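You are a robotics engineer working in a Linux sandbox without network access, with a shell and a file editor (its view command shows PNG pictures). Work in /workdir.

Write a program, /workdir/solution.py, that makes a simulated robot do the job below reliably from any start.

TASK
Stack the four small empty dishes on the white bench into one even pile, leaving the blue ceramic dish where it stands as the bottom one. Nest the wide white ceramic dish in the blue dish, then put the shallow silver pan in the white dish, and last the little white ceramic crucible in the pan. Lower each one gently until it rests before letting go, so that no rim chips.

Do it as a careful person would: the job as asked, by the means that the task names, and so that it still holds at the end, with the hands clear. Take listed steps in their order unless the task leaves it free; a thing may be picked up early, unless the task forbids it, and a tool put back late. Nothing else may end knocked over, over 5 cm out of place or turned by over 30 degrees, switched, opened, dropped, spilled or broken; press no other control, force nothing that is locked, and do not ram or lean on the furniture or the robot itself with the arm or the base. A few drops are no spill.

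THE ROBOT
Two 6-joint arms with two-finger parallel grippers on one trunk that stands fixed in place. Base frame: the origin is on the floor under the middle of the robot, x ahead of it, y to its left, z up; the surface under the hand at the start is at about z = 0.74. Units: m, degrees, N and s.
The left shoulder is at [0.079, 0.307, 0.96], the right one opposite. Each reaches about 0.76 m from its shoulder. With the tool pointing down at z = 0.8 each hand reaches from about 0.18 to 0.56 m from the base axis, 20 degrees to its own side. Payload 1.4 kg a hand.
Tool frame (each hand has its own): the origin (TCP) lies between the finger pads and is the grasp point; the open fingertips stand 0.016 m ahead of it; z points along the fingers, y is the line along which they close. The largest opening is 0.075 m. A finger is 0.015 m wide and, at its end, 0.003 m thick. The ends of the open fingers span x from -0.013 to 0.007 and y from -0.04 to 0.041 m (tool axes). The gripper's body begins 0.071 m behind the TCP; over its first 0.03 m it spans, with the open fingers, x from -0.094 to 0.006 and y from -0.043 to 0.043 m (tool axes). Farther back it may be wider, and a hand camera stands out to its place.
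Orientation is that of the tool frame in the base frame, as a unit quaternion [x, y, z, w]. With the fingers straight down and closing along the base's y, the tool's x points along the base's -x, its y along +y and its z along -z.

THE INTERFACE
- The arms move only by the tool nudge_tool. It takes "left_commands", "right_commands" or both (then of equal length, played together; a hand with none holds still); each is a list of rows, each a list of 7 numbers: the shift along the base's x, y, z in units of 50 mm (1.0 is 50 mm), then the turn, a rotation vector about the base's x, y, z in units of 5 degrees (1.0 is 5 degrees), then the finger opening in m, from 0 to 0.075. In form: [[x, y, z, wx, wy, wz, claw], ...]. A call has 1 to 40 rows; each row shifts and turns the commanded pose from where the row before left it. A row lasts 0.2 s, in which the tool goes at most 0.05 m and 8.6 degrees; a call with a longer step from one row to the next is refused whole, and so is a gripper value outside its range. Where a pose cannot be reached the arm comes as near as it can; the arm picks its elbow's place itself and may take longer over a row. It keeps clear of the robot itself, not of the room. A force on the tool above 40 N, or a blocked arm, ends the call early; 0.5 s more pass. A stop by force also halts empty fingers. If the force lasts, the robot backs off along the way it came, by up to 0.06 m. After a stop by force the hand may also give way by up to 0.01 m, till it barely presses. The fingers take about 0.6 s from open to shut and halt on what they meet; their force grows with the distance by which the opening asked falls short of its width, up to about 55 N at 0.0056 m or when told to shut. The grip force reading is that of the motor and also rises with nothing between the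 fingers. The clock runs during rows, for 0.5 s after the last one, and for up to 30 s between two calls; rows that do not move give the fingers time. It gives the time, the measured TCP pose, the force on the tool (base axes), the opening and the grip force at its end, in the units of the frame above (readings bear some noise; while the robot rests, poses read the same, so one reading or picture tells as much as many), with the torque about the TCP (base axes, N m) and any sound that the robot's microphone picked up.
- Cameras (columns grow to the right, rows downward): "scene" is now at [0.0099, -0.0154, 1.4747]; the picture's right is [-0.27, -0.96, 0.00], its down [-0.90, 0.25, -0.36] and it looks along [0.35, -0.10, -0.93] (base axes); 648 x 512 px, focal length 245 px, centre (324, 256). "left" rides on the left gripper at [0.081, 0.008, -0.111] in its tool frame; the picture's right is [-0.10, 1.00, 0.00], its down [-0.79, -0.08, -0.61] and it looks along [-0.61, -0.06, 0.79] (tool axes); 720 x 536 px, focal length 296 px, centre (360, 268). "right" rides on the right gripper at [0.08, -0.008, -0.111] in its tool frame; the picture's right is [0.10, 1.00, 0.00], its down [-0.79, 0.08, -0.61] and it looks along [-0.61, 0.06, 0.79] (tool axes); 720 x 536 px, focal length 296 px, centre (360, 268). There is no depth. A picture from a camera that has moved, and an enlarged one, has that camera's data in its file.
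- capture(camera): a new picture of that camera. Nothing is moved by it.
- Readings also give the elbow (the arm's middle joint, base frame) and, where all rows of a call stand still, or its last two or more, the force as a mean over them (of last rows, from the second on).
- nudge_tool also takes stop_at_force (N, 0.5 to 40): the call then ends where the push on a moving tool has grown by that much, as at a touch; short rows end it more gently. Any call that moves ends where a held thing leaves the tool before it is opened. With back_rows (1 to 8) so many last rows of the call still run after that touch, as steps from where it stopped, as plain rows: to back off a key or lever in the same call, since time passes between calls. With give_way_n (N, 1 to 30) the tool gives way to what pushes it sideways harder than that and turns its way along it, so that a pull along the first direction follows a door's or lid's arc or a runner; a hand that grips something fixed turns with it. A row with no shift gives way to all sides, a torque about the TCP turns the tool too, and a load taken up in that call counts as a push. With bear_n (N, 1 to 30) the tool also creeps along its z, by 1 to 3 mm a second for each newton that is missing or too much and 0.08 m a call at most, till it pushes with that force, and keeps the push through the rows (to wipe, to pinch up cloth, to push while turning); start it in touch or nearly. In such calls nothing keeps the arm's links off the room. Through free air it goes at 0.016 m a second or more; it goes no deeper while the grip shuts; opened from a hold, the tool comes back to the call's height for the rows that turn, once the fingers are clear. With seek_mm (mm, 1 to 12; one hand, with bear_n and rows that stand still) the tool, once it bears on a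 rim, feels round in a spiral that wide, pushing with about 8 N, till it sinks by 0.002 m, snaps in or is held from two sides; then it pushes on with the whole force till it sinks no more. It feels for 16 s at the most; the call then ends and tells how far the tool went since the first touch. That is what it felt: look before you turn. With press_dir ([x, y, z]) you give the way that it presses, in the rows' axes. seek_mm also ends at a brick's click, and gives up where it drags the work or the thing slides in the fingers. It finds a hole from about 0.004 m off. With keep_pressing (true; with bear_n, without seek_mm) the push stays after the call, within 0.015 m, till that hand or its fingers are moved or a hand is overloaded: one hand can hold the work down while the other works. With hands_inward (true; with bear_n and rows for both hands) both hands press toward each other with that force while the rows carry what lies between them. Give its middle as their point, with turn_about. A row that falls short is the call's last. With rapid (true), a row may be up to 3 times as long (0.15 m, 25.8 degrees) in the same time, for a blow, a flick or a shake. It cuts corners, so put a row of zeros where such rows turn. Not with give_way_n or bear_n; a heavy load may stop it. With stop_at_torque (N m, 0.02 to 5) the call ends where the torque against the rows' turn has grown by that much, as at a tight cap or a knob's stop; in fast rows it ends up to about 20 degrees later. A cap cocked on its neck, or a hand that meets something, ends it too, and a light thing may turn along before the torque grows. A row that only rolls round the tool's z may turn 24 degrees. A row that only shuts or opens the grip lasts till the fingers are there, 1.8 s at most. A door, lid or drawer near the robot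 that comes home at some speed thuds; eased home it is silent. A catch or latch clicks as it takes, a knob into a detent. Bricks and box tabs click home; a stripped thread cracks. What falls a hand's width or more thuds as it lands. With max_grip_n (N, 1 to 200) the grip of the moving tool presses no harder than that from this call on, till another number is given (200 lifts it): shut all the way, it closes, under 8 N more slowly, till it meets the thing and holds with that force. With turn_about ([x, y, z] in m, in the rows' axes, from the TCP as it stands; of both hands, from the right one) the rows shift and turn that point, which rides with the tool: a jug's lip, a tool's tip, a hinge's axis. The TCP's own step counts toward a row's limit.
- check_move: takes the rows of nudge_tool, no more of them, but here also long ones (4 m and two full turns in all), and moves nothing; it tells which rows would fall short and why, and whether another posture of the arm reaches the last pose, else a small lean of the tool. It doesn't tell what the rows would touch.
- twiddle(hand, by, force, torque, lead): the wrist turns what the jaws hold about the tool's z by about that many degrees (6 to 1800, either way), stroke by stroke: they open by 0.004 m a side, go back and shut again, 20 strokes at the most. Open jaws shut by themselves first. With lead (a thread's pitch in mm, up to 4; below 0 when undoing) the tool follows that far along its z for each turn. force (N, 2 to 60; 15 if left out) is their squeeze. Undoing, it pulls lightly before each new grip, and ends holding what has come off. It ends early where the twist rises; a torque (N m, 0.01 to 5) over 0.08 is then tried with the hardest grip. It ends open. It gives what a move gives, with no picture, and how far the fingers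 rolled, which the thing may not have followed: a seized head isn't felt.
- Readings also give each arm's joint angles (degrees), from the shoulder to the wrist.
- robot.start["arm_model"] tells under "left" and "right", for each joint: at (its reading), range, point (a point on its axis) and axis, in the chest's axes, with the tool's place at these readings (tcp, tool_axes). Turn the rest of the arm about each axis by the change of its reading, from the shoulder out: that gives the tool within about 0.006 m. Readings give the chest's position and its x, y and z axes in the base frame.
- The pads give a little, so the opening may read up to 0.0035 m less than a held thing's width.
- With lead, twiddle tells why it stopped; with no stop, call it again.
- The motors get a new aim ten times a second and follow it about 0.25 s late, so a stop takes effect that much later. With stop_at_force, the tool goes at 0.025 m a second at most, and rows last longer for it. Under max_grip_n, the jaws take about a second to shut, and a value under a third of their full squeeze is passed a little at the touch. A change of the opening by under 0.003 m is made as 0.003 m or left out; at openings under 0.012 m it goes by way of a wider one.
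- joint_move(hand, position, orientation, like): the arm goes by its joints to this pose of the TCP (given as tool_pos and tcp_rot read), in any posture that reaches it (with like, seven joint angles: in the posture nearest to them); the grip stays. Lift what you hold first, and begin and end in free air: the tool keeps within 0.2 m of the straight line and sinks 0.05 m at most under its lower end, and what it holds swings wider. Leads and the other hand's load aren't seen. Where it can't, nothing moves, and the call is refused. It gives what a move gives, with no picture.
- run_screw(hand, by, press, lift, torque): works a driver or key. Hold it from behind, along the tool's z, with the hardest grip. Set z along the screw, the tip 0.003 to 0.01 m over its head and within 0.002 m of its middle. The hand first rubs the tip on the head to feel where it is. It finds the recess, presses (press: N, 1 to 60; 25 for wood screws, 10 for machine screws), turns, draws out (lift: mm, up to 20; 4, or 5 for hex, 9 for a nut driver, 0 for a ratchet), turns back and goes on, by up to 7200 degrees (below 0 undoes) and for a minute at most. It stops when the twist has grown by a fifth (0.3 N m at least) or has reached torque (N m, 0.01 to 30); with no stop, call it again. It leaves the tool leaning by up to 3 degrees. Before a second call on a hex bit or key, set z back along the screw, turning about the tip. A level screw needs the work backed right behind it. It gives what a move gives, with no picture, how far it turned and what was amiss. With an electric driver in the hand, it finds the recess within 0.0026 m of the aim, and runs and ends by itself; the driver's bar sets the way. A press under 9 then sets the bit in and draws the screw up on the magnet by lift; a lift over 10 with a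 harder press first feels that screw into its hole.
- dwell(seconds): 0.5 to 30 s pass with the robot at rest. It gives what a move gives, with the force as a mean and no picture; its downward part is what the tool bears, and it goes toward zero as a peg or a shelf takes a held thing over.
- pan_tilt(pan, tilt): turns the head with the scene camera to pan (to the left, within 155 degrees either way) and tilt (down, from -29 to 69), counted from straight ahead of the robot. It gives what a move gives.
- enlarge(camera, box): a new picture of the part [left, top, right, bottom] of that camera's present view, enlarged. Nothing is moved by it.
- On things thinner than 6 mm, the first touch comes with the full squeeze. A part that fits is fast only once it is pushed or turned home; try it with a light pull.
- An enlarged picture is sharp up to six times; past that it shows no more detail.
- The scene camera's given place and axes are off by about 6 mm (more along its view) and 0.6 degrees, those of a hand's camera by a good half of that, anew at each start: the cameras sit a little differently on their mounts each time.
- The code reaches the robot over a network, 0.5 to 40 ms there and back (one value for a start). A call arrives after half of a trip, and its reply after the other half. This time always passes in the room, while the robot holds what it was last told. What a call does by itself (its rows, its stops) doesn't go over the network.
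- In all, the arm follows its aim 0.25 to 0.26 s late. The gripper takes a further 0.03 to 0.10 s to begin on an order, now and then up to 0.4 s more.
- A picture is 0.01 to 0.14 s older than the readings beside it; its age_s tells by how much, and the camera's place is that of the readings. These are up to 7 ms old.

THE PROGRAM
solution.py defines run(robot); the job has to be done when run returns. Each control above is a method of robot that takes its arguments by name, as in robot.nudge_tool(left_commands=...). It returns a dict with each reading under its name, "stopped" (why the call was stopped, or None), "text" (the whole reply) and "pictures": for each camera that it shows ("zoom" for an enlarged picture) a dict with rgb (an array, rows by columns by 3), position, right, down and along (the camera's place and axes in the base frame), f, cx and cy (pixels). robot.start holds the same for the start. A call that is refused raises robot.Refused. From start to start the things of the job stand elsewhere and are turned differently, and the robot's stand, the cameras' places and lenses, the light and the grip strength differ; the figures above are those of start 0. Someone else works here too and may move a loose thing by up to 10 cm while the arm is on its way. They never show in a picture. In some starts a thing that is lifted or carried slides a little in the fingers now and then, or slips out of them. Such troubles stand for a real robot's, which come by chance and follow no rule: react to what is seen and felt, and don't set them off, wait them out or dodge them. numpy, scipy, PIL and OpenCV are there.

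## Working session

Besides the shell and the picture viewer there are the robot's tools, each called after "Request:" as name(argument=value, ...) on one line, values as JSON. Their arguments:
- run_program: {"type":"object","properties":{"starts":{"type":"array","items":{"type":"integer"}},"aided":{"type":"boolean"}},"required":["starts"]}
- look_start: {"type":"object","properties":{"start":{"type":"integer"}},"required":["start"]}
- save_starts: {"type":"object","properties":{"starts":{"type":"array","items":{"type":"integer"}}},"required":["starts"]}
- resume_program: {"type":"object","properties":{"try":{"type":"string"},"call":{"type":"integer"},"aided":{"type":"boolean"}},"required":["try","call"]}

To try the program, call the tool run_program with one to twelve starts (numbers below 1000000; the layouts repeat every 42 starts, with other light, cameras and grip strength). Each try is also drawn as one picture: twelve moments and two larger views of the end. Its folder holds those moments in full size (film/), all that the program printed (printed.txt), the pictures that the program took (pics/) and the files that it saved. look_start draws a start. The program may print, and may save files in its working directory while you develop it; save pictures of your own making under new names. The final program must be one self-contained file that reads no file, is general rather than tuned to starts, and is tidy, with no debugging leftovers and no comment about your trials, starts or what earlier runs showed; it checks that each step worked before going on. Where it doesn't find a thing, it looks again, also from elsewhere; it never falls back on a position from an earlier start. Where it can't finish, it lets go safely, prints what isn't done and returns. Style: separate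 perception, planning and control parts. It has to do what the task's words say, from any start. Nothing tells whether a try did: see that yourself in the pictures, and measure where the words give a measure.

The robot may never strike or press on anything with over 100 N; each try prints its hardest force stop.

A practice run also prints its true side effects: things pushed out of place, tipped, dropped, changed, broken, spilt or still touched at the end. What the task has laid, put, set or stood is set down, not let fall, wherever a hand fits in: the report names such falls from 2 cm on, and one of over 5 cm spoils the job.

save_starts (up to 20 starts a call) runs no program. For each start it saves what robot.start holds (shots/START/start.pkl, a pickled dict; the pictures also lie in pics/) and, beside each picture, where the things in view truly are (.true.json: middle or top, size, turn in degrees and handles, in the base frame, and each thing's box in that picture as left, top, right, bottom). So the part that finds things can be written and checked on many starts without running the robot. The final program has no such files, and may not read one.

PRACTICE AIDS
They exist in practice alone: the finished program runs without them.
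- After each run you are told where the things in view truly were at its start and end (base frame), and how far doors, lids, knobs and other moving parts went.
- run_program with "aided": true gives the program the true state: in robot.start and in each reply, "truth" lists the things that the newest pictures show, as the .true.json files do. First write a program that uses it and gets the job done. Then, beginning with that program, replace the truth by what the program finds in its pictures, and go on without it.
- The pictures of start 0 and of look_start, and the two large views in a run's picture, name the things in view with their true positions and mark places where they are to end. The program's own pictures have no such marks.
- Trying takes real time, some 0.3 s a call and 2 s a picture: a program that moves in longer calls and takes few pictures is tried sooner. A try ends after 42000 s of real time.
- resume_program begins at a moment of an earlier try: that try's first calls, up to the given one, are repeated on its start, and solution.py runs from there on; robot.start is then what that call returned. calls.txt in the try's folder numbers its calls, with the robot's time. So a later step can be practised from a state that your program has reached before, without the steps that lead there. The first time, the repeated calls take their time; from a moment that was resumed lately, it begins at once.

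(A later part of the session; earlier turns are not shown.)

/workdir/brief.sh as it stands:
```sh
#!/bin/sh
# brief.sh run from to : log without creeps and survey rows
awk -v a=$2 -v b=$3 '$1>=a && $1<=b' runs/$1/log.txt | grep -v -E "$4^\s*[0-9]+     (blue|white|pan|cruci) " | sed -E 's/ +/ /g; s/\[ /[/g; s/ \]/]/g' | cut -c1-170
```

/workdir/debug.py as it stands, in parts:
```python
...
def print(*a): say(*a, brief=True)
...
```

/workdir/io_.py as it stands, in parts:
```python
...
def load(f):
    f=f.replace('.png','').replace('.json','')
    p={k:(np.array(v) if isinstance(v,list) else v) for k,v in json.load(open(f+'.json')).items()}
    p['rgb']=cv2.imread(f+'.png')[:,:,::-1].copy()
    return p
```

```bash
cd /workdir && ./brief.sh 034_start56 118 162 'XXXX|'; grep -A4 SURVEY runs/034_start56/log.txt | sed -n 16,40p | cut -c1-150
```

```text
118 fit white 0.55 [555.2 33.5 796.9] moved [0.4 -0. -0.] tilt [-0.2 -0.3] T[554. 36. 781.] foot 0.764 tilt 1
118 follow white 0.55 moved [0.3 -0.1 0.1]
118 fit pan 0.69 [558.3 33.2 784.8] moved [3.1 -0.2 -0.7] tilt [-0.3 -0.4] T[557. 36. 777.] foot 0.768 tilt 1
118 panlook 0.55 0.69 rel [3.1 -0.2 -12.2] true [3. 0. -12.2] tips [-26.5 -7.3 -4.]
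119 creep z 794.1 err [2.2 0.3 -0.1] [0.1 -0.1 0.2] F [6.0, 3.8, -1.2] w 0.0071
120 fit white 0.56 [555.2 33.6 796.7] moved [-0. 0.2 -0.3] tilt [-0.2 -0.3] T[554. 36. 781.] foot 0.764 tilt 1
120 follow white 0.56 moved [-0.1 0.2 -0.2]
120 fit pan 0.70 [557.5 33.6 784.5] moved [2.4 -0.1 -0.8] tilt [-0.3 -0.3] T[556. 36. 777.] foot 0.768 tilt 1
120 panlook 0.56 0.70 rel [2.4 -0.1 -12.3] true [2. 0. -12.2] tips [-26.6 -7.1 -3.9]
121 creep z 794.2 err [1.5 -0.7 0.2] [0.3 -0.2 -0.] F [5.2, 4.4, -1.7] w 0.0073
122 fit white 0.56 [555.2 33.4 796.7] moved [0.1 -0.2 -0.1] tilt [-0.2 -0.3] T[554. 36. 781.] foot 0.764 tilt 1
122 follow white 0.56 moved [0.1 -0.2 -0.]
122 fit pan 0.71 [556.7 33.1 784.5] moved [1.4 -0.4 -0.7] tilt [-0.3 -0.3] T[555. 36. 777.] foot 0.768 tilt 1
122 panlook 0.56 0.71 rel [1.5 -0.3 -12.2] true [1. 0. -12.2] tips [-26.7 -7.2 -3.8]
123 creep z 815.3 err [1. -0.3 1.1] [0.3 -0.1 -0.3] F [-3.4, -1.2, 0.5] w 0.0073
125 travel lead [-0.2 0.6 -0.6 0. 0.2 0.3] q [-39 -8 108 80 90 -40] off [-0.2 -0. -0.2 -0. -0. -0.1]
130 fit white 0.67 [560.6 31.9 793.9] moved [1.2 0.1 -1.6] tilt [-1.2 0.5] T[554. 36. 781.] foot 0.764 tilt 1
130 fit pan 0.51 [562. 31.5 781.4] moved [2.6 -0.3 -2.6] tilt [-1.3 -0.2] T[555. 36. 777.] foot 0.768 tilt 1
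130 fit cruci 0.36 [544. 54.7 820.6] moved [-16. 23.4 8.1] tilt [-0.3 0.5] T[484. 414. 760.] foot 0.74 tilt 0
130 SURVEY pile 3
130 PLAN crucible left 0.59 [-38. 0.] [0. -12.] 
131 travel lead [-0.3 0.5 -0.6 -0.6 -0.4 -0.2] q [-19 13 130 1 79 -15] off [0.1 0.2 -0.1 0.3 -0. 0.2]
132 fit cruci 0.52 [481. 414.6 814.] moved [-8.2 7.4 34.] tilt [5.9 -2.9] T[484. 414. 760.] foot 0.74 tilt 0
132 fit cruci 0.61 [509.7 398.9 802.] moved [20.4 -8.3 22.] tilt [13.2 -0.4] T[484. 414. 760.] foot 0.74 tilt 0
132 fit cruci 0.52 [479.6 412. 814.5] moved [-9.7 4.8 34.5] tilt [5.9 4.3] T[484. 414. 760.] foot 0.74 tilt 0
132 fit cruci 0.48 [509.2 415.2 804.3] moved [20. 8. 24.3] tilt [3.2 -1.3] T[484. 414. 760.] foot 0.74 tilt 0
132 fit cruci 0.53 [480.7 414.4 814.] moved [-8.5 7.2 34.] tilt [6. -3.3] T[484. 414. 760.] foot 0.74 tilt 0
133 creep z 803.3 err [-5.4 -2.3 -1.4] [-0.3 1.3 0.1] F [-8.7, -1.4, 1.0] w 0.064
134 creep z 803.6 err [-5.3 -0.8 -1.1] [-0.3 1.1 0.4] F [-1.6, -0.3, 2.3] w 0.064
135 creep z 803.4 err [-5.1 -1.1 -1.3] [-0.4 1.1 0.2] F [-8.0, -2.8, 2.3] w 0.0638
136 fit cruci 0.18 [512. 399.7 779.4] moved [-4. 1. -0.6] tilt [1.5 -0.6] T[484. 414. 760.] foot 0.74 tilt 0
136 Looking again: the crucible is not where it was.
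137 travel lead [-0.3 0.6 -0.8 0.2 0.3 -0.1] q [-39 -8 108 80 90 -39] off [0.1 0.3 -0.3 -1.5 -0.2 -0.]
142 fit white 0.67 [561.3 32.9 793.9] moved [1.2 0.1 -1.6] tilt [-1.2 0.5] T[554. 36. 781.] foot 0.764 tilt 1
142 fit pan 0.51 [562.6 32.5 781.5] moved [2.5 -0.3 -2.5] tilt [-1.2 -0.] T[555. 36. 777.] foot 0.768 tilt 1
142 fit cruci 0.41 [538.8 5.9 828.3] moved [-22. -26.5 15.8] tilt [0.4 -0.8] T[484. 414. 760.] foot 0.74 tilt 0
142 SURVEY pile 3
142 PLAN crucible left 0.60 [-38. 0.] [0. 0.] 
143 travel lead [-0.5 0.6 -0.7 -0.2 -0.6 -0.3] q [-19 13 130 1 79 -15] off [0.1 0.3 -0.3 -1.5 -0.2 -0.]
144 fit cruci 0.51 [482.4 417.6 813.2] moved [-7.5 9.5 33.2] tilt [5.5 2.2] T[484. 414. 760.] foot 0.74 tilt 0
144 fit cruci 0.62 [495. 417.6 806.4] moved [5.1 9.5 26.4] tilt [12.7 0.2] T[484. 414. 760.] foot 0.74 tilt 0
144 fit cruci 0.53 [482.5 418.9 813.2] moved [-7.4 10.7 33.2] tilt [6. 4.6] T[484. 414. 760.] foot 0.74 tilt 0
144 fit cruci 0.49 [511.9 416.9 803.2] moved [22. 8.7 23.2] tilt [3.2 2.5] T[484. 414. 760.] foot 0.74 tilt 0
144 fit cruci 0.51 [481.7 417.1 813.5] moved [-8.2 9. 33.5] tilt [6.5 -3.3] T[484. 414. 760.] foot 0.74 tilt 0
145 creep z 804.0 err [5.9 -0.7 -0.7] [0.3 -1.3 -0.1] F [-5.6, -1.7, -0.7] w 0.064
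146 creep z 805.9 err [4.8 1.4 1.2] [0.2 -1.1 0.] F [2.2, -0.1, -2.0] w 0.064
147 creep z 804.8 err [1.2 0.1 0.1] [0.1 -0.5 0.1] F [1.1, 0.4, -0.7] w 0.064
148 fit cruci 0.20 [500.5 422.1 773.5] moved [-0.1 4.4 -6.5] tilt [-1.3 1.] T[484. 414. 760.] foot 0.74 tilt 0
148 Looking again: the crucible is not where it was.
149 travel lead [-0.6 0.5 -0.9 0.5 0.3 -0.8] q [-39 -8 108 80 90 -38] off [-0.1 0.2 -0.4 0.2 -0.2 -0.]
154 fit white 0.66 [562.3 33.8 793.5] moved [1.4 0.1 -2.] tilt [-1.3 0.6] T[554. 36. 781.] foot 0.764 tilt 1
154 fit pan 0.52 [563.3 33.4 781.4] moved [2.5 -0.4 -2.6] tilt [-1.4 -0.1] T[555. 36. 777.] foot 0.768 tilt 1
154 fit cruci 0.38 [539.8 57.1 825.5] moved [-21.6 23.8 13.] tilt [0.4 0.4] T[484. 414. 760.] foot 0.74 tilt 0
154 SURVEY pile 3
154 PLAN crucible left 0.60 [-38. 0.] [0. 0.] 
155 travel lead [-0.4 0.3 -0.4 -0.3 -0.5 -0.3] q [-19 14 129 1 78 -15] off [-0.1 0.2 -0.4 0.2 -0.2 -0.]
156 fit cruci 0.52 [481.4 414.5 813.7] moved [-9.2 5.4 33.7] tilt [5.8 -2.6] T[484. 414. 760.] foot 0.74 tilt 0
156 fit cruci 0.64 [507.8 378.7 802.8] moved [17.2 -30.4 22.8] tilt [13.3 1.4] T[484. 414. 760.] foot 0.74 tilt 0
156 fit cruci 0.53 [483.6 419.3 812.9] moved [-7. 10.1 32.9] tilt [5.9 5.6] T[484. 414. 760.] foot 0.74 tilt 0
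156 fit cruci 0.49 [510. 415.9 804.] moved [19.4 6.7 24.] tilt [3.6 -1.4] T[484. 414. 760.] foot 0.74 tilt 0
156 fit cruci 0.52 [484.1 416.7 812.8] moved [-6.5 7.5 32.8] tilt [6.2 -4.1] T[484. 414. 760.] foot 0.74 tilt 0
157 creep z 804.3 err [-3.5 0.5 -0.3] [-0.2 1. 0.3] F [-7.5, -0.8, 1.6] w 0.064
158 creep z 804.1 err [-3.1 0.7 -0.5] [0.1 0.8 0.5] F [-1.8, 1.3, 3.2] w 0.064
159 creep z 803.9 err [-2.9 0.3 -0.7] [-0. 0.7 0.5] F [-1.3, 1.5, 4.1] w 0.064
160 fit cruci 0.18 [513.3 382.6 779.] moved [-0.7 3.2 -1.] tilt [-1.8 0.2] T[484. 414. 760.] foot 0.74 tilt 0
160 Looking again: the crucible is not where it was.
161 travel lead [-0.3 0.3 -0.5 0.2 0.3 -0.4] q [-39 -8 107 80 90 -39] off [-0. 0.2 -0.3 -1. -0.5 -0.1]
130     pan 0.51 [560.   31.3 784. ] 0.0 T[555.  36. 777.] foot 0.768 tilt 1
130     cruci 0.62 [489.2 407.2 780. ] 0.0 T[484. 414. 760.] foot 0.74 tilt 0
--
142 SURVEY pile 3
142     blue  0.00 [560.1  32.8 780. ] 0.0 T[554.  36. 760.] foot 0.74 tilt 0
142     white 0.67 [560.1  32.8 795.5] 0.0 T[554.  36. 781.] foot 0.764 tilt 1
142     pan 0.51 [560.8  32.4 784. ] 0.0 T[555.  36. 777.] foot 0.768 tilt 1
142     cruci 0.63 [489.9 408.2 780. ] 0.0 T[484. 414. 760.] foot 0.74 tilt 0
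--
154 SURVEY pile 3
154     blue  0.00 [560.8  33.7 780. ] 0.0 T[554.  36. 760.] foot 0.74 tilt 0
154     white 0.66 [560.8  33.7 795.5] 0.0 T[554.  36. 781.] foot 0.764 tilt 1
154     pan 0.52 [561.3  33.3 784. ] 0.0 T[555.  36. 777.] foot 0.768 tilt 1
154     cruci 0.62 [490.6 409.1 780. ] 0.0 T[484. 414. 760.] foot 0.74 tilt 0
--
166 SURVEY pile 3
166     blue  0.00 [559.5  31.7 780. ] 0.0 T[554.  36. 760.] foot 0.74 tilt 0
166     white 0.67 [559.4  31.7 795.5] 0.0 T[554.  36. 781.] foot 0.764 tilt 1
166     pan 0.51 [560.   31.3 784. ] 0.0 T[555.  36. 777.] foot 0.768 tilt 1
166     cruci 0.63 [489.2 407.2 780. ] 0.0 T[484. 414. 760.] foot 0.74 tilt 0
--
178 SURVEY pile 3
178     blue  0.00 [560.2  32.7 780. ] 0.0 T[554.  36. 760.] foot 0.74 tilt 0
178     white 0.66 [560.1  32.7 795.5] 0.0 T[554.  36. 781.] foot 0.764 tilt 1
178     pan 0.51 [560.7  32.2 784. ] 0.0 T[555.  36. 777.] foot 0.768 tilt 1
```

```bash
cd /workdir && grep -E "Looking|SURVEY|PLAN|STOP|RELEASE" runs/034_start63/log.txt | cut -c1-170; ./brief.sh 034_start63 1 60 'creep|travel|'
```

```text
  7 Looking again: the blue dish is not in sight.
 18 SURVEY pile 1
 18 PLAN white dish right 0.84 [  0. -15.] [24.  0.] 
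 57 RELEASE white dish T[ 469. -165.  779.] foot 0.763 tilt 1
 66 Looking again: the blue dish is not in sight.
 78 SURVEY pile 1
 78 Looking again: the white dish does not show in the pile.
 89 Looking again: the blue dish is not in sight.
101 SURVEY pile 1
101 Looking again: the white dish does not show anywhere.
112 Looking again: the blue dish is not in sight.
124 SURVEY pile 1
124 Looking again: the white dish does not show anywhere.
135 Looking again: the blue dish is not in sight.
 7 Looking again: the blue dish is not in sight.
 18 fit white 0.26 [449.2 -160.1 791.5] moved [-9.6 -3.1 -4.] tilt [0.2 -0.2] T[494. 19. 755.] foot 0.74 tilt 0
 18 SURVEY pile 1
 18 PLAN white dish right 0.84 [0. -15.] [24. 0.] 
 20 fingers (0.06,) 0.0604 0.0
 22 fingers (0.02,) 0.0205 0.2
 23 calibrate right [476. -464. 740.] True [1.2 0.8 2.8]
 25 fit white 0.55 [494.3 26.3 771.8] moved [-32.3 -9.3 1.8] tilt [0.9 -0.8] T[494. 19. 755.] foot 0.74 tilt 0
 27 fit white 0.50 [492.4 30.3 771.1] moved [-3.1 5.1 1.1] tilt [-0.3 -0.3] T[494. 19. 755.] foot 0.74 tilt 0
 30 fit white 0.51 [492.4 30. 770.] moved [0.2 -0.1 -0.] tilt [0. 0.1] T[494. 19. 755.] foot 0.74 tilt 0
 33 fit white 0.48 [494.1 27.4 769.2] moved [1.7 -2.7 -0.8] tilt [-0.1 0.] T[494. 19. 755.] foot 0.74 tilt 0
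 36 fit white 0.46 [494.2 27.2 770.5] moved [0.1 -0.1 0.5] tilt [-0.1 -0.1] T[494. 19. 755.] foot 0.74 tilt 0
 38 fingers (0.0, 7) 0.0043 58.8
 41 fit white 0.47 [496.4 31.8 799.2] moved [0.3 3.1 0.2] tilt [-0.4 -0.3] T[497. 21. 783.] foot 0.767 tilt 1
 43 fit white 0.51 [454.9 -130.2 832.] moved [-0.2 -0.2 0.4] tilt [-0.5 -0.] T[453. -136. 819.] foot 0.802 tilt 1
 43 fit blue 0.60 [472.9 -158.3 777.3] moved [14.1 -1.3 -2.7] tilt [-0.1 0.6] T[469. -165. 760.] foot 0.74 tilt 0
 43 held [-1.7 -55.1 22.5] [-0.3 -15.6] level [-0.5 -0.3 0.] rel [-17.9 27.5 55.] true [-16. 29. 54.]
 46 fit white 0.53 [472.9 -156.6 829.4] moved [0.1 0.1 -0.2] tilt [-0.4 -0.2] T[471. -163. 813.] foot 0.798 tilt 0
 46 fit blue 0.64 [471.4 -159.2 780.6] moved [-1.4 -1.5 0.6] tilt [0. -0.1] T[469. -165. 760.] foot 0.74 tilt 0
 46 follow blue 0.64 moved [-1.3 -1.5 0.1]
 46 held [-1.7 -55.1 22.5] [-0.3 -15.6] level [-0.6 -0.3 0.] rel [1.3 2.5 49.5] true [2. 2. 48.]
 48 fit white 0.53 [471.2 -159. 818.6] moved [0. 0.1 -0.2] tilt [-0.4 -0.1] T[469. -165. 803.] foot 0.787 tilt 0
 48 fit blue 0.60 [471. -158.8 780.5] moved [-0.5 0.4 0.5] tilt [0. -0.1] T[469. -165. 760.] foot 0.74 tilt 0
 48 follow blue 0.60 moved [-0.4 0.4 0.2]
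 48 held [-1.7 -55.1 22.5] [-0.3 -15.6] level [-0.6 -0.4 0.] rel [0. -0.3 38.6] true [0. 0. 38.]
 50 fit white 0.52 [471. -159.8 809.] moved [0. 0.1 -0.1] tilt [-0.3 -0.1] T[469. -166. 794.] foot 0.778 tilt 0
 50 fit blue 0.57 [471.1 -158.9 779.9] moved [-0.1 -0.1 -0.1] tilt [0.2 0.] T[469. -165. 760.] foot 0.74 tilt 0
 50 follow blue 0.57 moved [-0.1 -0.1 -0.]
 50 held [-1.7 -55.1 22.5] [-0.3 -15.6] level [-0.6 -0.4 0.] rel [-0.1 -1. 29.2] true [0. -1. 29.]
 57 fit white 0.49 [468.5 -158.1 796.] moved [-2. -0.4 1.4] tilt [-0.6 0.6] T[469. -165. 779.] foot 0.763 tilt 1
 57 fit blue 0.29 [469. -157.3 778.] moved [-2.1 1.6 -2.] tilt [-0. 0.1] T[469. -165. 760.] foot 0.74 tilt 0
 57 fit blue 0.38 [469.3 -157.9 779.3] moved [-1.7 1. -0.7] tilt [0.4 1.9] T[469. -165. 760.] foot 0.74 tilt 0
 57 follow blue 0.39 moved [-0.5 1.2 -0.1]
 57 held [-1.7 -55.1 22.5] [-0.3 -15.6] level [-0.5 -0.5 0.] rel [-0.1 -0. 14.7] true [0. 0. 14.]
 57 RELEASE white dish T[469. -165. 779.] foot 0.763 tilt 1
 59 fingers (0.0183, 5) 0.0182 0.0
```

```bash
cd /workdir && ls runs/034_start63/pics | head -40; cat mont.py; sed -n 58,66p runs/034_start59/calls.txt | cut -c1-400; python3 - <<'E'
import pickle
L=pickle.load(open('/workdir/runs/034_start59/log.pkl','rb'))
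for e in L:
    if e['kind']=='call' and e['n'] in (61,62,63): print(e['n'],e['name'],{k:(v if not isinstance(v,list) else [[round(x,3) for x in r] for r in v]) for k,v in e['args'].items()}); print(e['text'][:1300])
E
```

```text
000_left.json
000_left.png
000_right.json
000_right.png
000_scene.json
000_scene.png
005_scene.json
005_scene.png
006_zoom.json
006_zoom.png
007_zoom.json
007_zoom.png
008_zoom.json
008_zoom.png
010_zoom.json
010_zoom.png
014_zoom.json
014_zoom.png
018_scene.json
018_scene.png
019_zoom.json
019_zoom.png
020_zoom.json
020_zoom.png
021_zoom.json
021_zoom.png
025_zoom.json
025_zoom.png
027_zoom.json
027_zoom.png
030_zoom.json
030_zoom.png
032_zoom.json
032_zoom.png
035_zoom.json
035_zoom.png
039_zoom.json
039_zoom.png
042_zoom.json
042_zoom.png
import sys,cv2,numpy as np
def mont(files,cols,out,scale=1.0):
    ims=[cv2.imread(f) if isinstance(f,str) else f for f in files]
    h=max(i.shape[0] for i in ims); w=max(i.shape[1] for i in ims)
    rows=(len(ims)+cols-1)//cols
    M=np.zeros((rows*h,cols*w,3),np.uint8)
    for k,i in enumerate(ims):
        M[k//cols*h:k//cols*h+i.shape[0],k%cols*w:k%cols*w+i.shape[1]]=i
    if scale!=1: M=cv2.resize(M,None,fx=scale,fy=scale,interpolation=cv2.INTER_AREA if scale<1 else cv2.INTER_CUBIC)
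    cv2.imwrite(out,M)
if __name__=='__main__':
    mont(sys.argv[4:],int(sys.argv[2]),sys.argv[1],float(sys.argv[3]))
58 100.3 s enlarge
59 102.1 s nudge_tool
60 102.1 s enlarge
61 103.5 s nudge_tool
62 104.2 s nudge_tool
63 106.7 s nudge_tool
64 115.2 s nudge_tool
65 116.6 s nudge_tool
66 117.7 s pan_tilt
61 nudge_tool {'right_commands': [[-0.064, -0.048, -0.059, -0.047, 0.124, -0.024, 0.012], [-0.011, 0.005, -0.018, -0.0, 0.001, 0.009, 0.012], [-0.011, 0.005, -0.018, -0.0, 0.001, 0.009, 0.012]]}
t: 103.5
left_tool_pos: [0.1994, 0.4486, 1.0005]
left_tcp_rot: [0.002, 1.0, 0.0, 0.001]
left_ft_force: [-1.6, -0.9, -1.6]
left_ft_torque: [0.01, -0.01, -0.01]
left_width: 0.0164
left_grip_force: 0.1
left_joint angles: [-39.1, -7.8, 0.0, 107.2, 80.5, 89.9, -39.3]
left_elbow: [0.0481, 0.2899, 1.222]
right_tool_pos: [0.5779, -0.1639, 0.7602]
right_tcp_rot: [0.767, -0.62, 0.109, -0.122]
right_ft_force: [-7.8, -2.7, 1.6]
right_ft_torque: [0.06, -0.08, 0.08]
right_width: 0.012
right_grip_force: 0.3
right_joint angles: [20.5, 56.6, 0.0, 75.2, 29.8, 93.6, -82.1]
right_elbow: [0.2852, -0.2161, 1.1049]
right joints allow a turn about the tool's z of: [200.0, -30.0]
chest position: [0.0, 0.0, 0.9601]
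chest axes: [[1.0, 0.0, 0.0], [0.0, 1.0, 0.0], [0.0, 0.0, 1.0]]
head pan, tilt: [6.0, 54.9]
62 nudge_tool {'right_commands': [[0.0, 0.0, 0.0, 0.0, 0.0, 0.0, 0.0], [0.0, 0.0, 0.0, 0.0, 0.0, 0.0, 0.0], [0.0, 0.0, 0.0, 0.0, 0.0, 0.0, 0.0], [0.0, 0.0, 0.0, 0.0, 0.0, 0.0, 0.0], [0.0, 0.0, 0.0, 0.0, 0.0, 0.0, 0.0], [0.0, 0.0, 0.0, 0.0, 0.0, 0.0, 0.0], [0.0, 0.0, 0.0, 0.0, 0.0, 0.0, 0.0]], 'max_grip_n': 200.0}
t: 104.2
left_tool_pos: [0.1995, 0.4486, 1.0005]
left_tcp_rot: [0.003, 1.0, 0.001, 0.001]
left_ft_force: [0.6, 0.1, 0.1]
left_mean force: [-0.9, -1.39, -1.18]
left_ft_torque: [-0.01, 0.0, 0.01]
left_width: 0.0164
left_grip_force: 0.1
left_joint angles: [-39.0, -7.8, 0.0, 107.2, 80.5, 90.0, -39.3]
left_elbow: [0.0481, 0.2899, 1.222]
right_tool_pos: [0.5802, -0.1642, 0.7633]
right_tcp_rot: [0.766, -0.621, 0.112, -0.126]
right_ft_force: [4.6, 2.2, -1.1]
right_mean force: [-4.82, -1.55, 3.78]
right_ft_torque: [-0.03, 0.05, -0.01]
right_width: 0.0038
right_grip_force: 0.1
right_joint angles: [20.4, 56.3, 0.0, 75.2, 29.5, 93.7, -82.2]
right_elbow: [0.2849, -0.2158, 1.1068]
right joints allow a turn about the tool's z of: [200.0, -30.0]
chest position: [0.0, 0.0, 0.9601]
chest axes: [[1.0, 0.0, 0.0], [0.0, 1.0, 0.0], [0.0, 0.0, 1.0]]
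head pan, tilt: [6.0, 54.9]
stops so far: 1, the hardest at 40 N
stopped in row 1 (right hand): the force on the tool passed its limit at 40 N (the readings are from after the stop); the commanded pose is now the measured one
63 nudge_tool {'right_commands': [[-0.022, 0.043, 0.111, 0.016, -0.043, 0.052, 0.0], [-0.024, -0.004, 0.074, -0.0, 0.001, 0.004, 0.0], [-0.024, -0.005, 0.074, -0.0, 0.001, 0.004, 0.0], [-0.025, -0.005, 0.074, -0.0, 0.001, 0.004, 0.0], [-0.026, -0.005, 0.073, -0.0, 0.001, 0.004, 0.0], [-0.026, -0.006, 0.073, -0.0, 0.001, 0.004, 0.0], [-0.027, -0.006, 0.072, -0.0, 0.001, 0.004, 0.0], [-0.028, -0.006, 0.072, -0.0, 0.001, 0.004, 0.0], [-0.028, -0.006, 0.072, -0.0, 0.001, 0.004, 0.0], [-0.029, -0.007, 0.071, -0.0, 0.001, 0.004, 0.0]]}
t: 106.7
left_tool_pos: [0.1995, 0.4486, 1.0005]
left_tcp_rot: [0.003, 1.0, 0.001, 0.001]
left_ft_force: [0.9, -0.9, -0.9]
left_ft_torque: [-0.01, -0.02, -0.02]
left_width: 0.0164
left_grip_force: 0.1
left_joint angles: [-39.0, -7.8, 0.0, 107.2, 80.5, 90.0, -39.3]
left_elbow: [0.0481, 0.2899, 1.222]
right_tool_pos: [0.5666, -0.1653, 0.7929]
right_tcp_rot: [0.768, -0.619, 0.109, -0.122]
right_ft_force: [9.6, 3.4, -3.0]
right_ft_torque: [-0.02, 0.02, 0.04]
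right_width: 0.0017
right_grip_force: 59.1
right_joint angles: [20.8, 50.6, 0.0, 78.5, 32.4, 93.7, -82.0]
right_elbow: [0.269, -0.2199, 1.1281]
right joints allow a turn about the tool's z of: [210.0, -30.0]
chest position: [0.0, 0.0, 0.9601]
chest axes: [[1.0, 0.0, 0.0], [0.0, 1.0, 0.0], [0.0, 0.0, 1.0]]
head pan, tilt: [6.0, 54.9]
stops so far: 1, the hardest at 40 N
```

View /workdir/runs/034_start56/f132_cru.jpg

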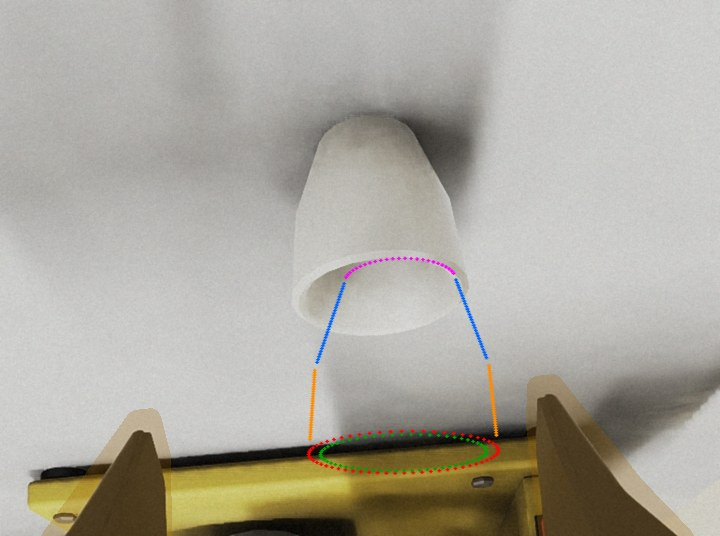

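```bash
cd /workdir && ls runs/034_start63/pics | grep png | tr '\n' ' '; python3 mont.py v/a.png 2 1.0 runs/034_start63/pics/005_scene.png runs/034_start63/pics/007_zoom.png; grep -h "STOP" runs/0{1[5-9],2,3}*/log.txt | grep -v "held thing" | cut -c1-130 | head -30; grep -l "force on the tool" runs/0{1[5-9],2,3}*/log.txt; ls -d runs/0{1[5-9],2,3}* | wc -l
```

```text
000_left.png 000_right.png 000_scene.png 005_scene.png 006_zoom.png 007_zoom.png 008_zoom.png 010_zoom.png 014_zoom.png 018_scene.png 019_zoom.png 020_zoom.png 021_zoom.png 025_zoom.png 027_zoom.png 030_zoom.png 032_zoom.png 035_zoom.png 039_zoom.png 042_zoom.png 048_zoom.png 051_zoom.png 054_zoom.png 057_zoom.png 059_zoom.png 067_zoom.png 075_scene.png 076_zoom.png 077_zoom.png 078_zoom.png 080_zoom.png 084_zoom.png 088_scene.png 089_zoom.png 090_zoom.png 091_zoom.png 092_zoom.png 095_zoom.png 099_zoom.png 102_scene.png 103_zoom.png 104_zoom.png 105_zoom.png 107_zoom.png 111_zoom.png 114_scene.png 115_zoom.png 116_zoom.png 117_zoom.png 118_zoom.png 121_zoom.png 125_zoom.png 128_scene.png 129_zoom.png 130_zoom.png 131_zoom.png 133_zoom.png 137_zoom.png 140_scene.png 141_zoom.png 142_zoom.png 143_zoom.png 144_zoom.png 147_zoom.png 150_zoom.png 154_scene.png 155_zoom.png 156_zoom.png 157_zoom.png 159_zoom.png 162_zoom.png 166_scene.png 167_zoom.png 168_zoom.png 169_zoom.png 170_zoom.png 134 STOP stopped in row 7 (left hand): the force on the tool passed its limit at 46 N (the readings are from after the stop); the 
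143 STOP stopped in row 6 (left hand): the force on the tool passed its limit at 50 N (the readings are from after the stop); the 
152 STOP stopped in row 5 (left hand): the force on the tool passed its limit at 47 N (the readings are from after the stop); the 
159 STOP stopped in row 29 (left hand): the force on the tool passed its limit at 40 N (the readings are from after the stop); the
166 STOP stopped in row 30 (left hand): the force on the tool passed its limit at 40 N (the readings are from after the stop); the
175 STOP stopped in row 7 (left hand): the force on the tool passed its limit at 47 N (the readings are from after the stop); the 
184 STOP stopped in row 6 (left hand): the force on the tool passed its limit at 48 N (the readings are from after the stop); the 
 62 STOP stopped in row 1 (right hand): the force on the tool passed its limit at 40 N (the readings are from after the stop); the
runs/020_start17/log.txt
runs/034_start59/log.txt
110
```

View /workdir/v/a.png

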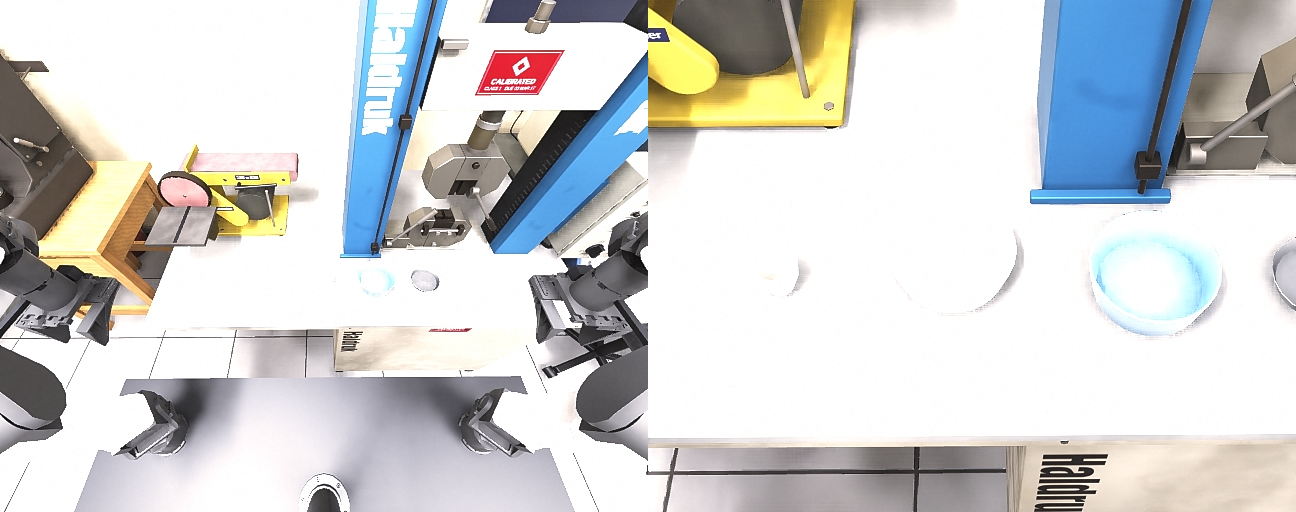

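```bash
cd /workdir && P=runs/034_start63/pics; python3 mont.py v/a.png 3 0.7 $P/000_scene.png $P/018_scene.png $P/020_zoom.png $P/010_zoom.png $P/014_zoom.png $P/077_zoom.png; cat $P/005_scene.json | head -c 700; cat t25.py; ls shots | tr '\n' ' '
```

```text
{"position": [0.0295, 0.0, 1.4908], "right": [0.0005, -1.0, 0.0], "down": [-0.8194, -0.0004, -0.5733], "along": [0.5733, 0.0003, -0.8194], "f": 270.6, "cx": 324.0, "cy": 256.0, "age_s": 0.028}# surveys on saved pictures against the logged truth
from t9 import *
import pickle,os
from multiprocessing import Pool
N={'rinsing dish':BLUE,'etching dish':WHITE,'weighing pan':PAN,'crucible':CRUCIBLE}
def one(run):
    L=pickle.load(open(f'runs/{run}/log.pkl','rb')); out=[]
    ns=[e['n']+4 for e in L if e['kind']=='call' and e['name']=='pan_tilt']
    for k,(n,w,cs) in enumerate(views(run)):
        T=next((e['truth'] for e in L if e['kind']=='locate' and e['n']==ns[k]),None)
        if not T or not T['crucible']: continue
        T={N[a]:np.array(b['centre']) for a,b in T.items()}; true=1
        while true<4 and apart(T[PILE[true]],T[BLUE])<.012: true+=1
        try: S=Survey(w,cs)
        except Trouble as e: out.append(f'{run} {n} {e}'); continue
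        bad=len(S.pile)!=true or len(S.dishes())!=4 or any(apart(d.centre,T[d.shape])>.03 for d in S.dishes())
        out.append((bad,f"{run} {n} pile {len(S.pile)}/{true} "+' '.join(f'{d.shape.name[:3]} {d.score:.2f} e{apart(d.centre,T[d.shape])*1000:.0f} t{np.degrees(d.tilt()):.0f}' for d in S.dishes()),[(d.shape.name,d.score) for d in S.pile[1:]]))
    return out
if __name__=='__main__':
    runs=[r for r in sorted(os.listdir('runs')) if r[:3] in sys.argv[1].split(',')]
    res=sum(Pool(2).map(one,runs,1),[])
    for r in res:
        if isinstance(r,str) or r[0]: print(r if isinstance(r,str) else r[1])
    print(len(res),'surveys')
    for s in PILE[1:]: print(s.name,np.sort([v for r in res if not isinstance(r,str) for a,v in r[2] if a==s.name])[:8])
0 1 10 11 12 13 14 15 16 17 18 19 2 20 21 22 23 24 25 26 27 28 29 3 30 31 32 33 34 35 36 37 38 39 4 40 41 42 43 5 6 7 8 9 
```

View /workdir/v/a.png

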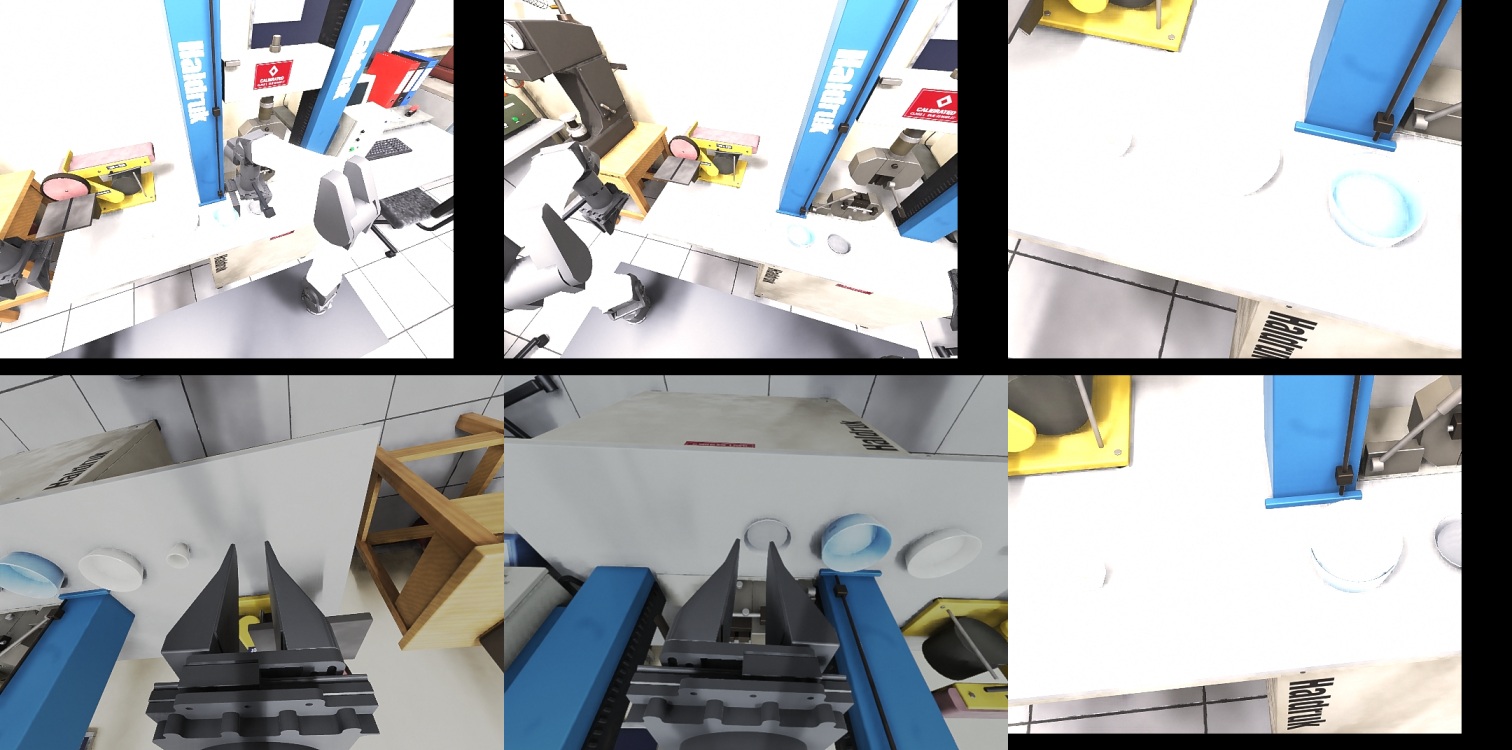

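Request:
save_starts(starts=[63,64,65,66,67,68,69,70,71,72,73,74,75,76,77,78,79,80,81,82])

```text
shots/63: start.pkl, pics/000_scene.true.json, pics/000_right.true.json, pics/000_left.true.json
shots/64: start.pkl, pics/000_scene.true.json, pics/000_right.true.json, pics/000_left.true.json
shots/65: start.pkl, pics/000_scene.true.json, pics/000_right.true.json, pics/000_left.true.json
shots/66: start.pkl, pics/000_scene.true.json, pics/000_right.true.json, pics/000_left.true.json
shots/67: start.pkl, pics/000_scene.true.json, pics/000_right.true.json, pics/000_left.true.json
shots/68: start.pkl, pics/000_scene.true.json, pics/000_right.true.json, pics/000_left.true.json
shots/69: start.pkl, pics/000_scene.true.json, pics/000_right.true.json, pics/000_left.true.json
shots/70: start.pkl, pics/000_scene.true.json, pics/000_right.true.json, pics/000_left.true.json
shots/71: start.pkl, pics/000_scene.true.json, pics/000_right.true.json, pics/000_left.true.json
shots/72: start.pkl, pics/000_scene.true.json, pics/000_right.true.json, pics/000_left.true.json
shots/73: start.pkl, pics/000_scene.true.json, pics/000_right.true.json, pics/000_left.true.json
shots/74: start.pkl, pics/000_scene.true.json, pics/000_right.true.json, pics/000_left.true.json
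shots/75: start.pkl, pics/000_scene.true.json, pics/000_right.true.json, pics/000_left.true.json
shots/76: start.pkl, pics/000_scene.true.json, pics/000_right.true.json, pics/000_left.true.json
shots/77: start.pkl, pics/000_scene.true.json, pics/000_right.true.json, pics/000_left.true.json
shots/78: start.pkl, pics/000_scene.true.json, pics/000_right.true.json, pics/000_left.true.json
shots/79: start.pkl, pics/000_scene.true.json, pics/000_right.true.json, pics/000_left.true.json
shots/80: start.pkl, pics/000_scene.true.json, pics/000_right.true.json, pics/000_left.true.json
shots/81: start.pkl, pics/000_scene.true.json, pics/000_right.true.json, pics/000_left.true.json
shots/82: start.pkl, pics/000_scene.true.json, pics/000_right.true.json, pics/000_left.true.json
```

Request:
save_starts(starts=[83,84,85,86,87,88,89,90,91,92,93,94,95,96,97,98,99,100,101,102])

```text
shots/83: start.pkl, pics/000_scene.true.json, pics/000_right.true.json, pics/000_left.true.json
shots/84: start.pkl, pics/000_scene.true.json, pics/000_right.true.json, pics/000_left.true.json
shots/85: start.pkl, pics/000_scene.true.json, pics/000_right.true.json, pics/000_left.true.json
shots/86: start.pkl, pics/000_scene.true.json, pics/000_right.true.json, pics/000_left.true.json
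shots/87: start.pkl, pics/000_scene.true.json, pics/000_right.true.json, pics/000_left.true.json
shots/88: start.pkl, pics/000_scene.true.json, pics/000_right.true.json, pics/000_left.true.json
shots/89: start.pkl, pics/000_scene.true.json, pics/000_right.true.json, pics/000_left.true.json
shots/90: start.pkl, pics/000_scene.true.json, pics/000_right.true.json, pics/000_left.true.json
shots/91: start.pkl, pics/000_scene.true.json, pics/000_right.true.json, pics/000_left.true.json
shots/92: start.pkl, pics/000_scene.true.json, pics/000_right.true.json, pics/000_left.true.json
shots/93: start.pkl, pics/000_scene.true.json, pics/000_right.true.json, pics/000_left.true.json
shots/94: start.pkl, pics/000_scene.true.json, pics/000_right.true.json, pics/000_left.true.json
shots/95: start.pkl, pics/000_scene.true.json, pics/000_right.true.json, pics/000_left.true.json
shots/96: start.pkl, pics/000_scene.true.json, pics/000_right.true.json, pics/000_left.true.json
shots/97: start.pkl, pics/000_scene.true.json, pics/000_right.true.json, pics/000_left.true.json
shots/98: start.pkl, pics/000_scene.true.json, pics/000_right.true.json, pics/000_left.true.json
shots/99: start.pkl, pics/000_scene.true.json, pics/000_right.true.json, pics/000_left.true.json
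shots/100: start.pkl, pics/000_scene.true.json, pics/000_right.true.json, pics/000_left.true.json
shots/101: start.pkl, pics/000_scene.true.json, pics/000_right.true.json, pics/000_left.true.json
shots/102: start.pkl, pics/000_scene.true.json, pics/000_right.true.json, pics/000_left.true.json
```

Request:
save_starts(starts=[103,104,105,106,107,108,109,110,111,112,113,114,115,116,117,118,119,120,121,122])

```text
shots/103: start.pkl, pics/000_scene.true.json, pics/000_right.true.json, pics/000_left.true.json
shots/104: start.pkl, pics/000_scene.true.json, pics/000_right.true.json, pics/000_left.true.json
shots/105: start.pkl, pics/000_scene.true.json, pics/000_right.true.json, pics/000_left.true.json
shots/106: start.pkl, pics/000_scene.true.json, pics/000_right.true.json, pics/000_left.true.json
shots/107: start.pkl, pics/000_scene.true.json, pics/000_right.true.json, pics/000_left.true.json
shots/108: start.pkl, pics/000_scene.true.json, pics/000_right.true.json, pics/000_left.true.json
shots/109: start.pkl, pics/000_scene.true.json, pics/000_right.true.json, pics/000_left.true.json
shots/110: start.pkl, pics/000_scene.true.json, pics/000_right.true.json, pics/000_left.true.json
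shots/111: start.pkl, pics/000_scene.true.json, pics/000_right.true.json, pics/000_left.true.json
shots/112: start.pkl, pics/000_scene.true.json, pics/000_right.true.json, pics/000_left.true.json
shots/113: start.pkl, pics/000_scene.true.json, pics/000_right.true.json, pics/000_left.true.json
shots/114: start.pkl, pics/000_scene.true.json, pics/000_right.true.json, pics/000_left.true.json
shots/115: start.pkl, pics/000_scene.true.json, pics/000_right.true.json, pics/000_left.true.json
shots/116: start.pkl, pics/000_scene.true.json, pics/000_right.true.json, pics/000_left.true.json
shots/117: start.pkl, pics/000_scene.true.json, pics/000_right.true.json, pics/000_left.true.json
shots/118: start.pkl, pics/000_scene.true.json, pics/000_right.true.json, pics/000_left.true.json
shots/119: start.pkl, pics/000_scene.true.json, pics/000_right.true.json, pics/000_left.true.json
shots/120: start.pkl, pics/000_scene.true.json, pics/000_right.true.json, pics/000_left.true.json
shots/121: start.pkl, pics/000_scene.true.json, pics/000_right.true.json, pics/000_left.true.json
shots/122: start.pkl, pics/000_scene.true.json, pics/000_right.true.json, pics/000_left.true.json
```

Request:
save_starts(starts=[123,124,125,126,127,128,129,130,131,132,133,134,135,136,137,138,139,140,141,142])

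```text
shots/123: start.pkl, pics/000_scene.true.json, pics/000_right.true.json, pics/000_left.true.json
shots/124: start.pkl, pics/000_scene.true.json, pics/000_right.true.json, pics/000_left.true.json
shots/125: start.pkl, pics/000_scene.true.json, pics/000_right.true.json, pics/000_left.true.json
shots/126: start.pkl, pics/000_scene.true.json, pics/000_right.true.json, pics/000_left.true.json
shots/127: start.pkl, pics/000_scene.true.json, pics/000_right.true.json, pics/000_left.true.json
shots/128: start.pkl, pics/000_scene.true.json, pics/000_right.true.json, pics/000_left.true.json
shots/129: start.pkl, pics/000_scene.true.json, pics/000_right.true.json, pics/000_left.true.json
shots/130: start.pkl, pics/000_scene.true.json, pics/000_right.true.json, pics/000_left.true.json
shots/131: start.pkl, pics/000_scene.true.json, pics/000_right.true.json, pics/000_left.true.json
shots/132: start.pkl, pics/000_scene.true.json, pics/000_right.true.json, pics/000_left.true.json
shots/133: start.pkl, pics/000_scene.true.json, pics/000_right.true.json, pics/000_left.true.json
shots/134: start.pkl, pics/000_scene.true.json, pics/000_right.true.json, pics/000_left.true.json
shots/135: start.pkl, pics/000_scene.true.json, pics/000_right.true.json, pics/000_left.true.json
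shots/136: start.pkl, pics/000_scene.true.json, pics/000_right.true.json, pics/000_left.true.json
shots/137: start.pkl, pics/000_scene.true.json, pics/000_right.true.json, pics/000_left.true.json
shots/138: start.pkl, pics/000_scene.true.json, pics/000_right.true.json, pics/000_left.true.json
shots/139: start.pkl, pics/000_scene.true.json, pics/000_right.true.json, pics/000_left.true.json
shots/140: start.pkl, pics/000_scene.true.json, pics/000_right.true.json, pics/000_left.true.json
shots/141: start.pkl, pics/000_scene.true.json, pics/000_right.true.json, pics/000_left.true.json
shots/142: start.pkl, pics/000_scene.true.json, pics/000_right.true.json, pics/000_left.true.json
```

```bash
cd /workdir && cat > t37.py <<'E'
import pickle,os,json,numpy as np
rows=[]
for s in sorted(map(int,os.listdir('shots'))):
    d=pickle.load(open(f'shots/{s}/start.pkl','rb'))
    T=json.load(open(f'shots/{s}/pics/000_scene.true.json'))
    out=[]
    for cam in('scene','left','right'):
        p=d['pictures'][cam]; A=np.array([p['right'],p['down'],p['along']]); 
        X,Y=np.meshgrid(np.arange(.42,.55,.005),np.arange(-.5,.5,.005)); P=np.c_[X.ravel(),Y.ravel(),np.full(X.size,.74)]
        L=(P-p['position'])@A.T; uv=(L[:,:2]/L[:,2:]*p['f']+[p['cx'],p['cy']]).astype(int); ok=(L[:,2]>0)&(uv>=0).all(1)&(uv[:,0]<p['rgb'].shape[1])&(uv[:,1]<p['rgb'].shape[0])
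        c=p['rgb'][uv[ok,1],uv[ok,0]].astype(float); out.append(np.percentile(c.mean(1),75) if len(c) else 0)
    rows.append((s,*out))
R=np.array(rows)
for k,cam in enumerate(('scene','left','right')):
    o=np.argsort(R[:,k+1]); print(cam,'low',[(int(a),int(b)) for a,b in R[o[:6]][:,[0,k+1]]],'\n  high',[(int(a),int(b)) for a,b in R[o[-14:]][:,[0,k+1]]],'median',np.median(R[:,k+1]),len(R))
print([(int(a),int(b)) for a,b in R[R[:,0]%42==21][:,:2]])
E
python3 t37.py
```

```text
scene low [(94, 138), (23, 160), (137, 172), (95, 172), (21, 172), (136, 174)] 
  high [(85, 211), (97, 211), (29, 212), (18, 214), (140, 215), (72, 216), (66, 220), (15, 220), (3, 221), (76, 224), (11, 230), (81, 245), (32, 250), (63, 255)] median 195.83333333333331 124
left low [(87, 156), (97, 161), (113, 165), (72, 165), (119, 166), (24, 169)] 
  high [(4, 211), (123, 212), (88, 213), (74, 213), (100, 217), (83, 219), (125, 219), (78, 220), (76, 222), (38, 224), (95, 227), (98, 228), (90, 230), (129, 244)] median 194.33333333333334 124
right low [(83, 152), (98, 160), (113, 170), (129, 170), (97, 171), (106, 171)] 
  high [(66, 216), (118, 219), (134, 220), (119, 220), (120, 220), (108, 221), (64, 223), (67, 223), (4, 227), (79, 230), (86, 233), (126, 240), (10, 242), (41, 251)] median 193.5 124
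[(21, 172), (63, 255), (105, 184)]
```

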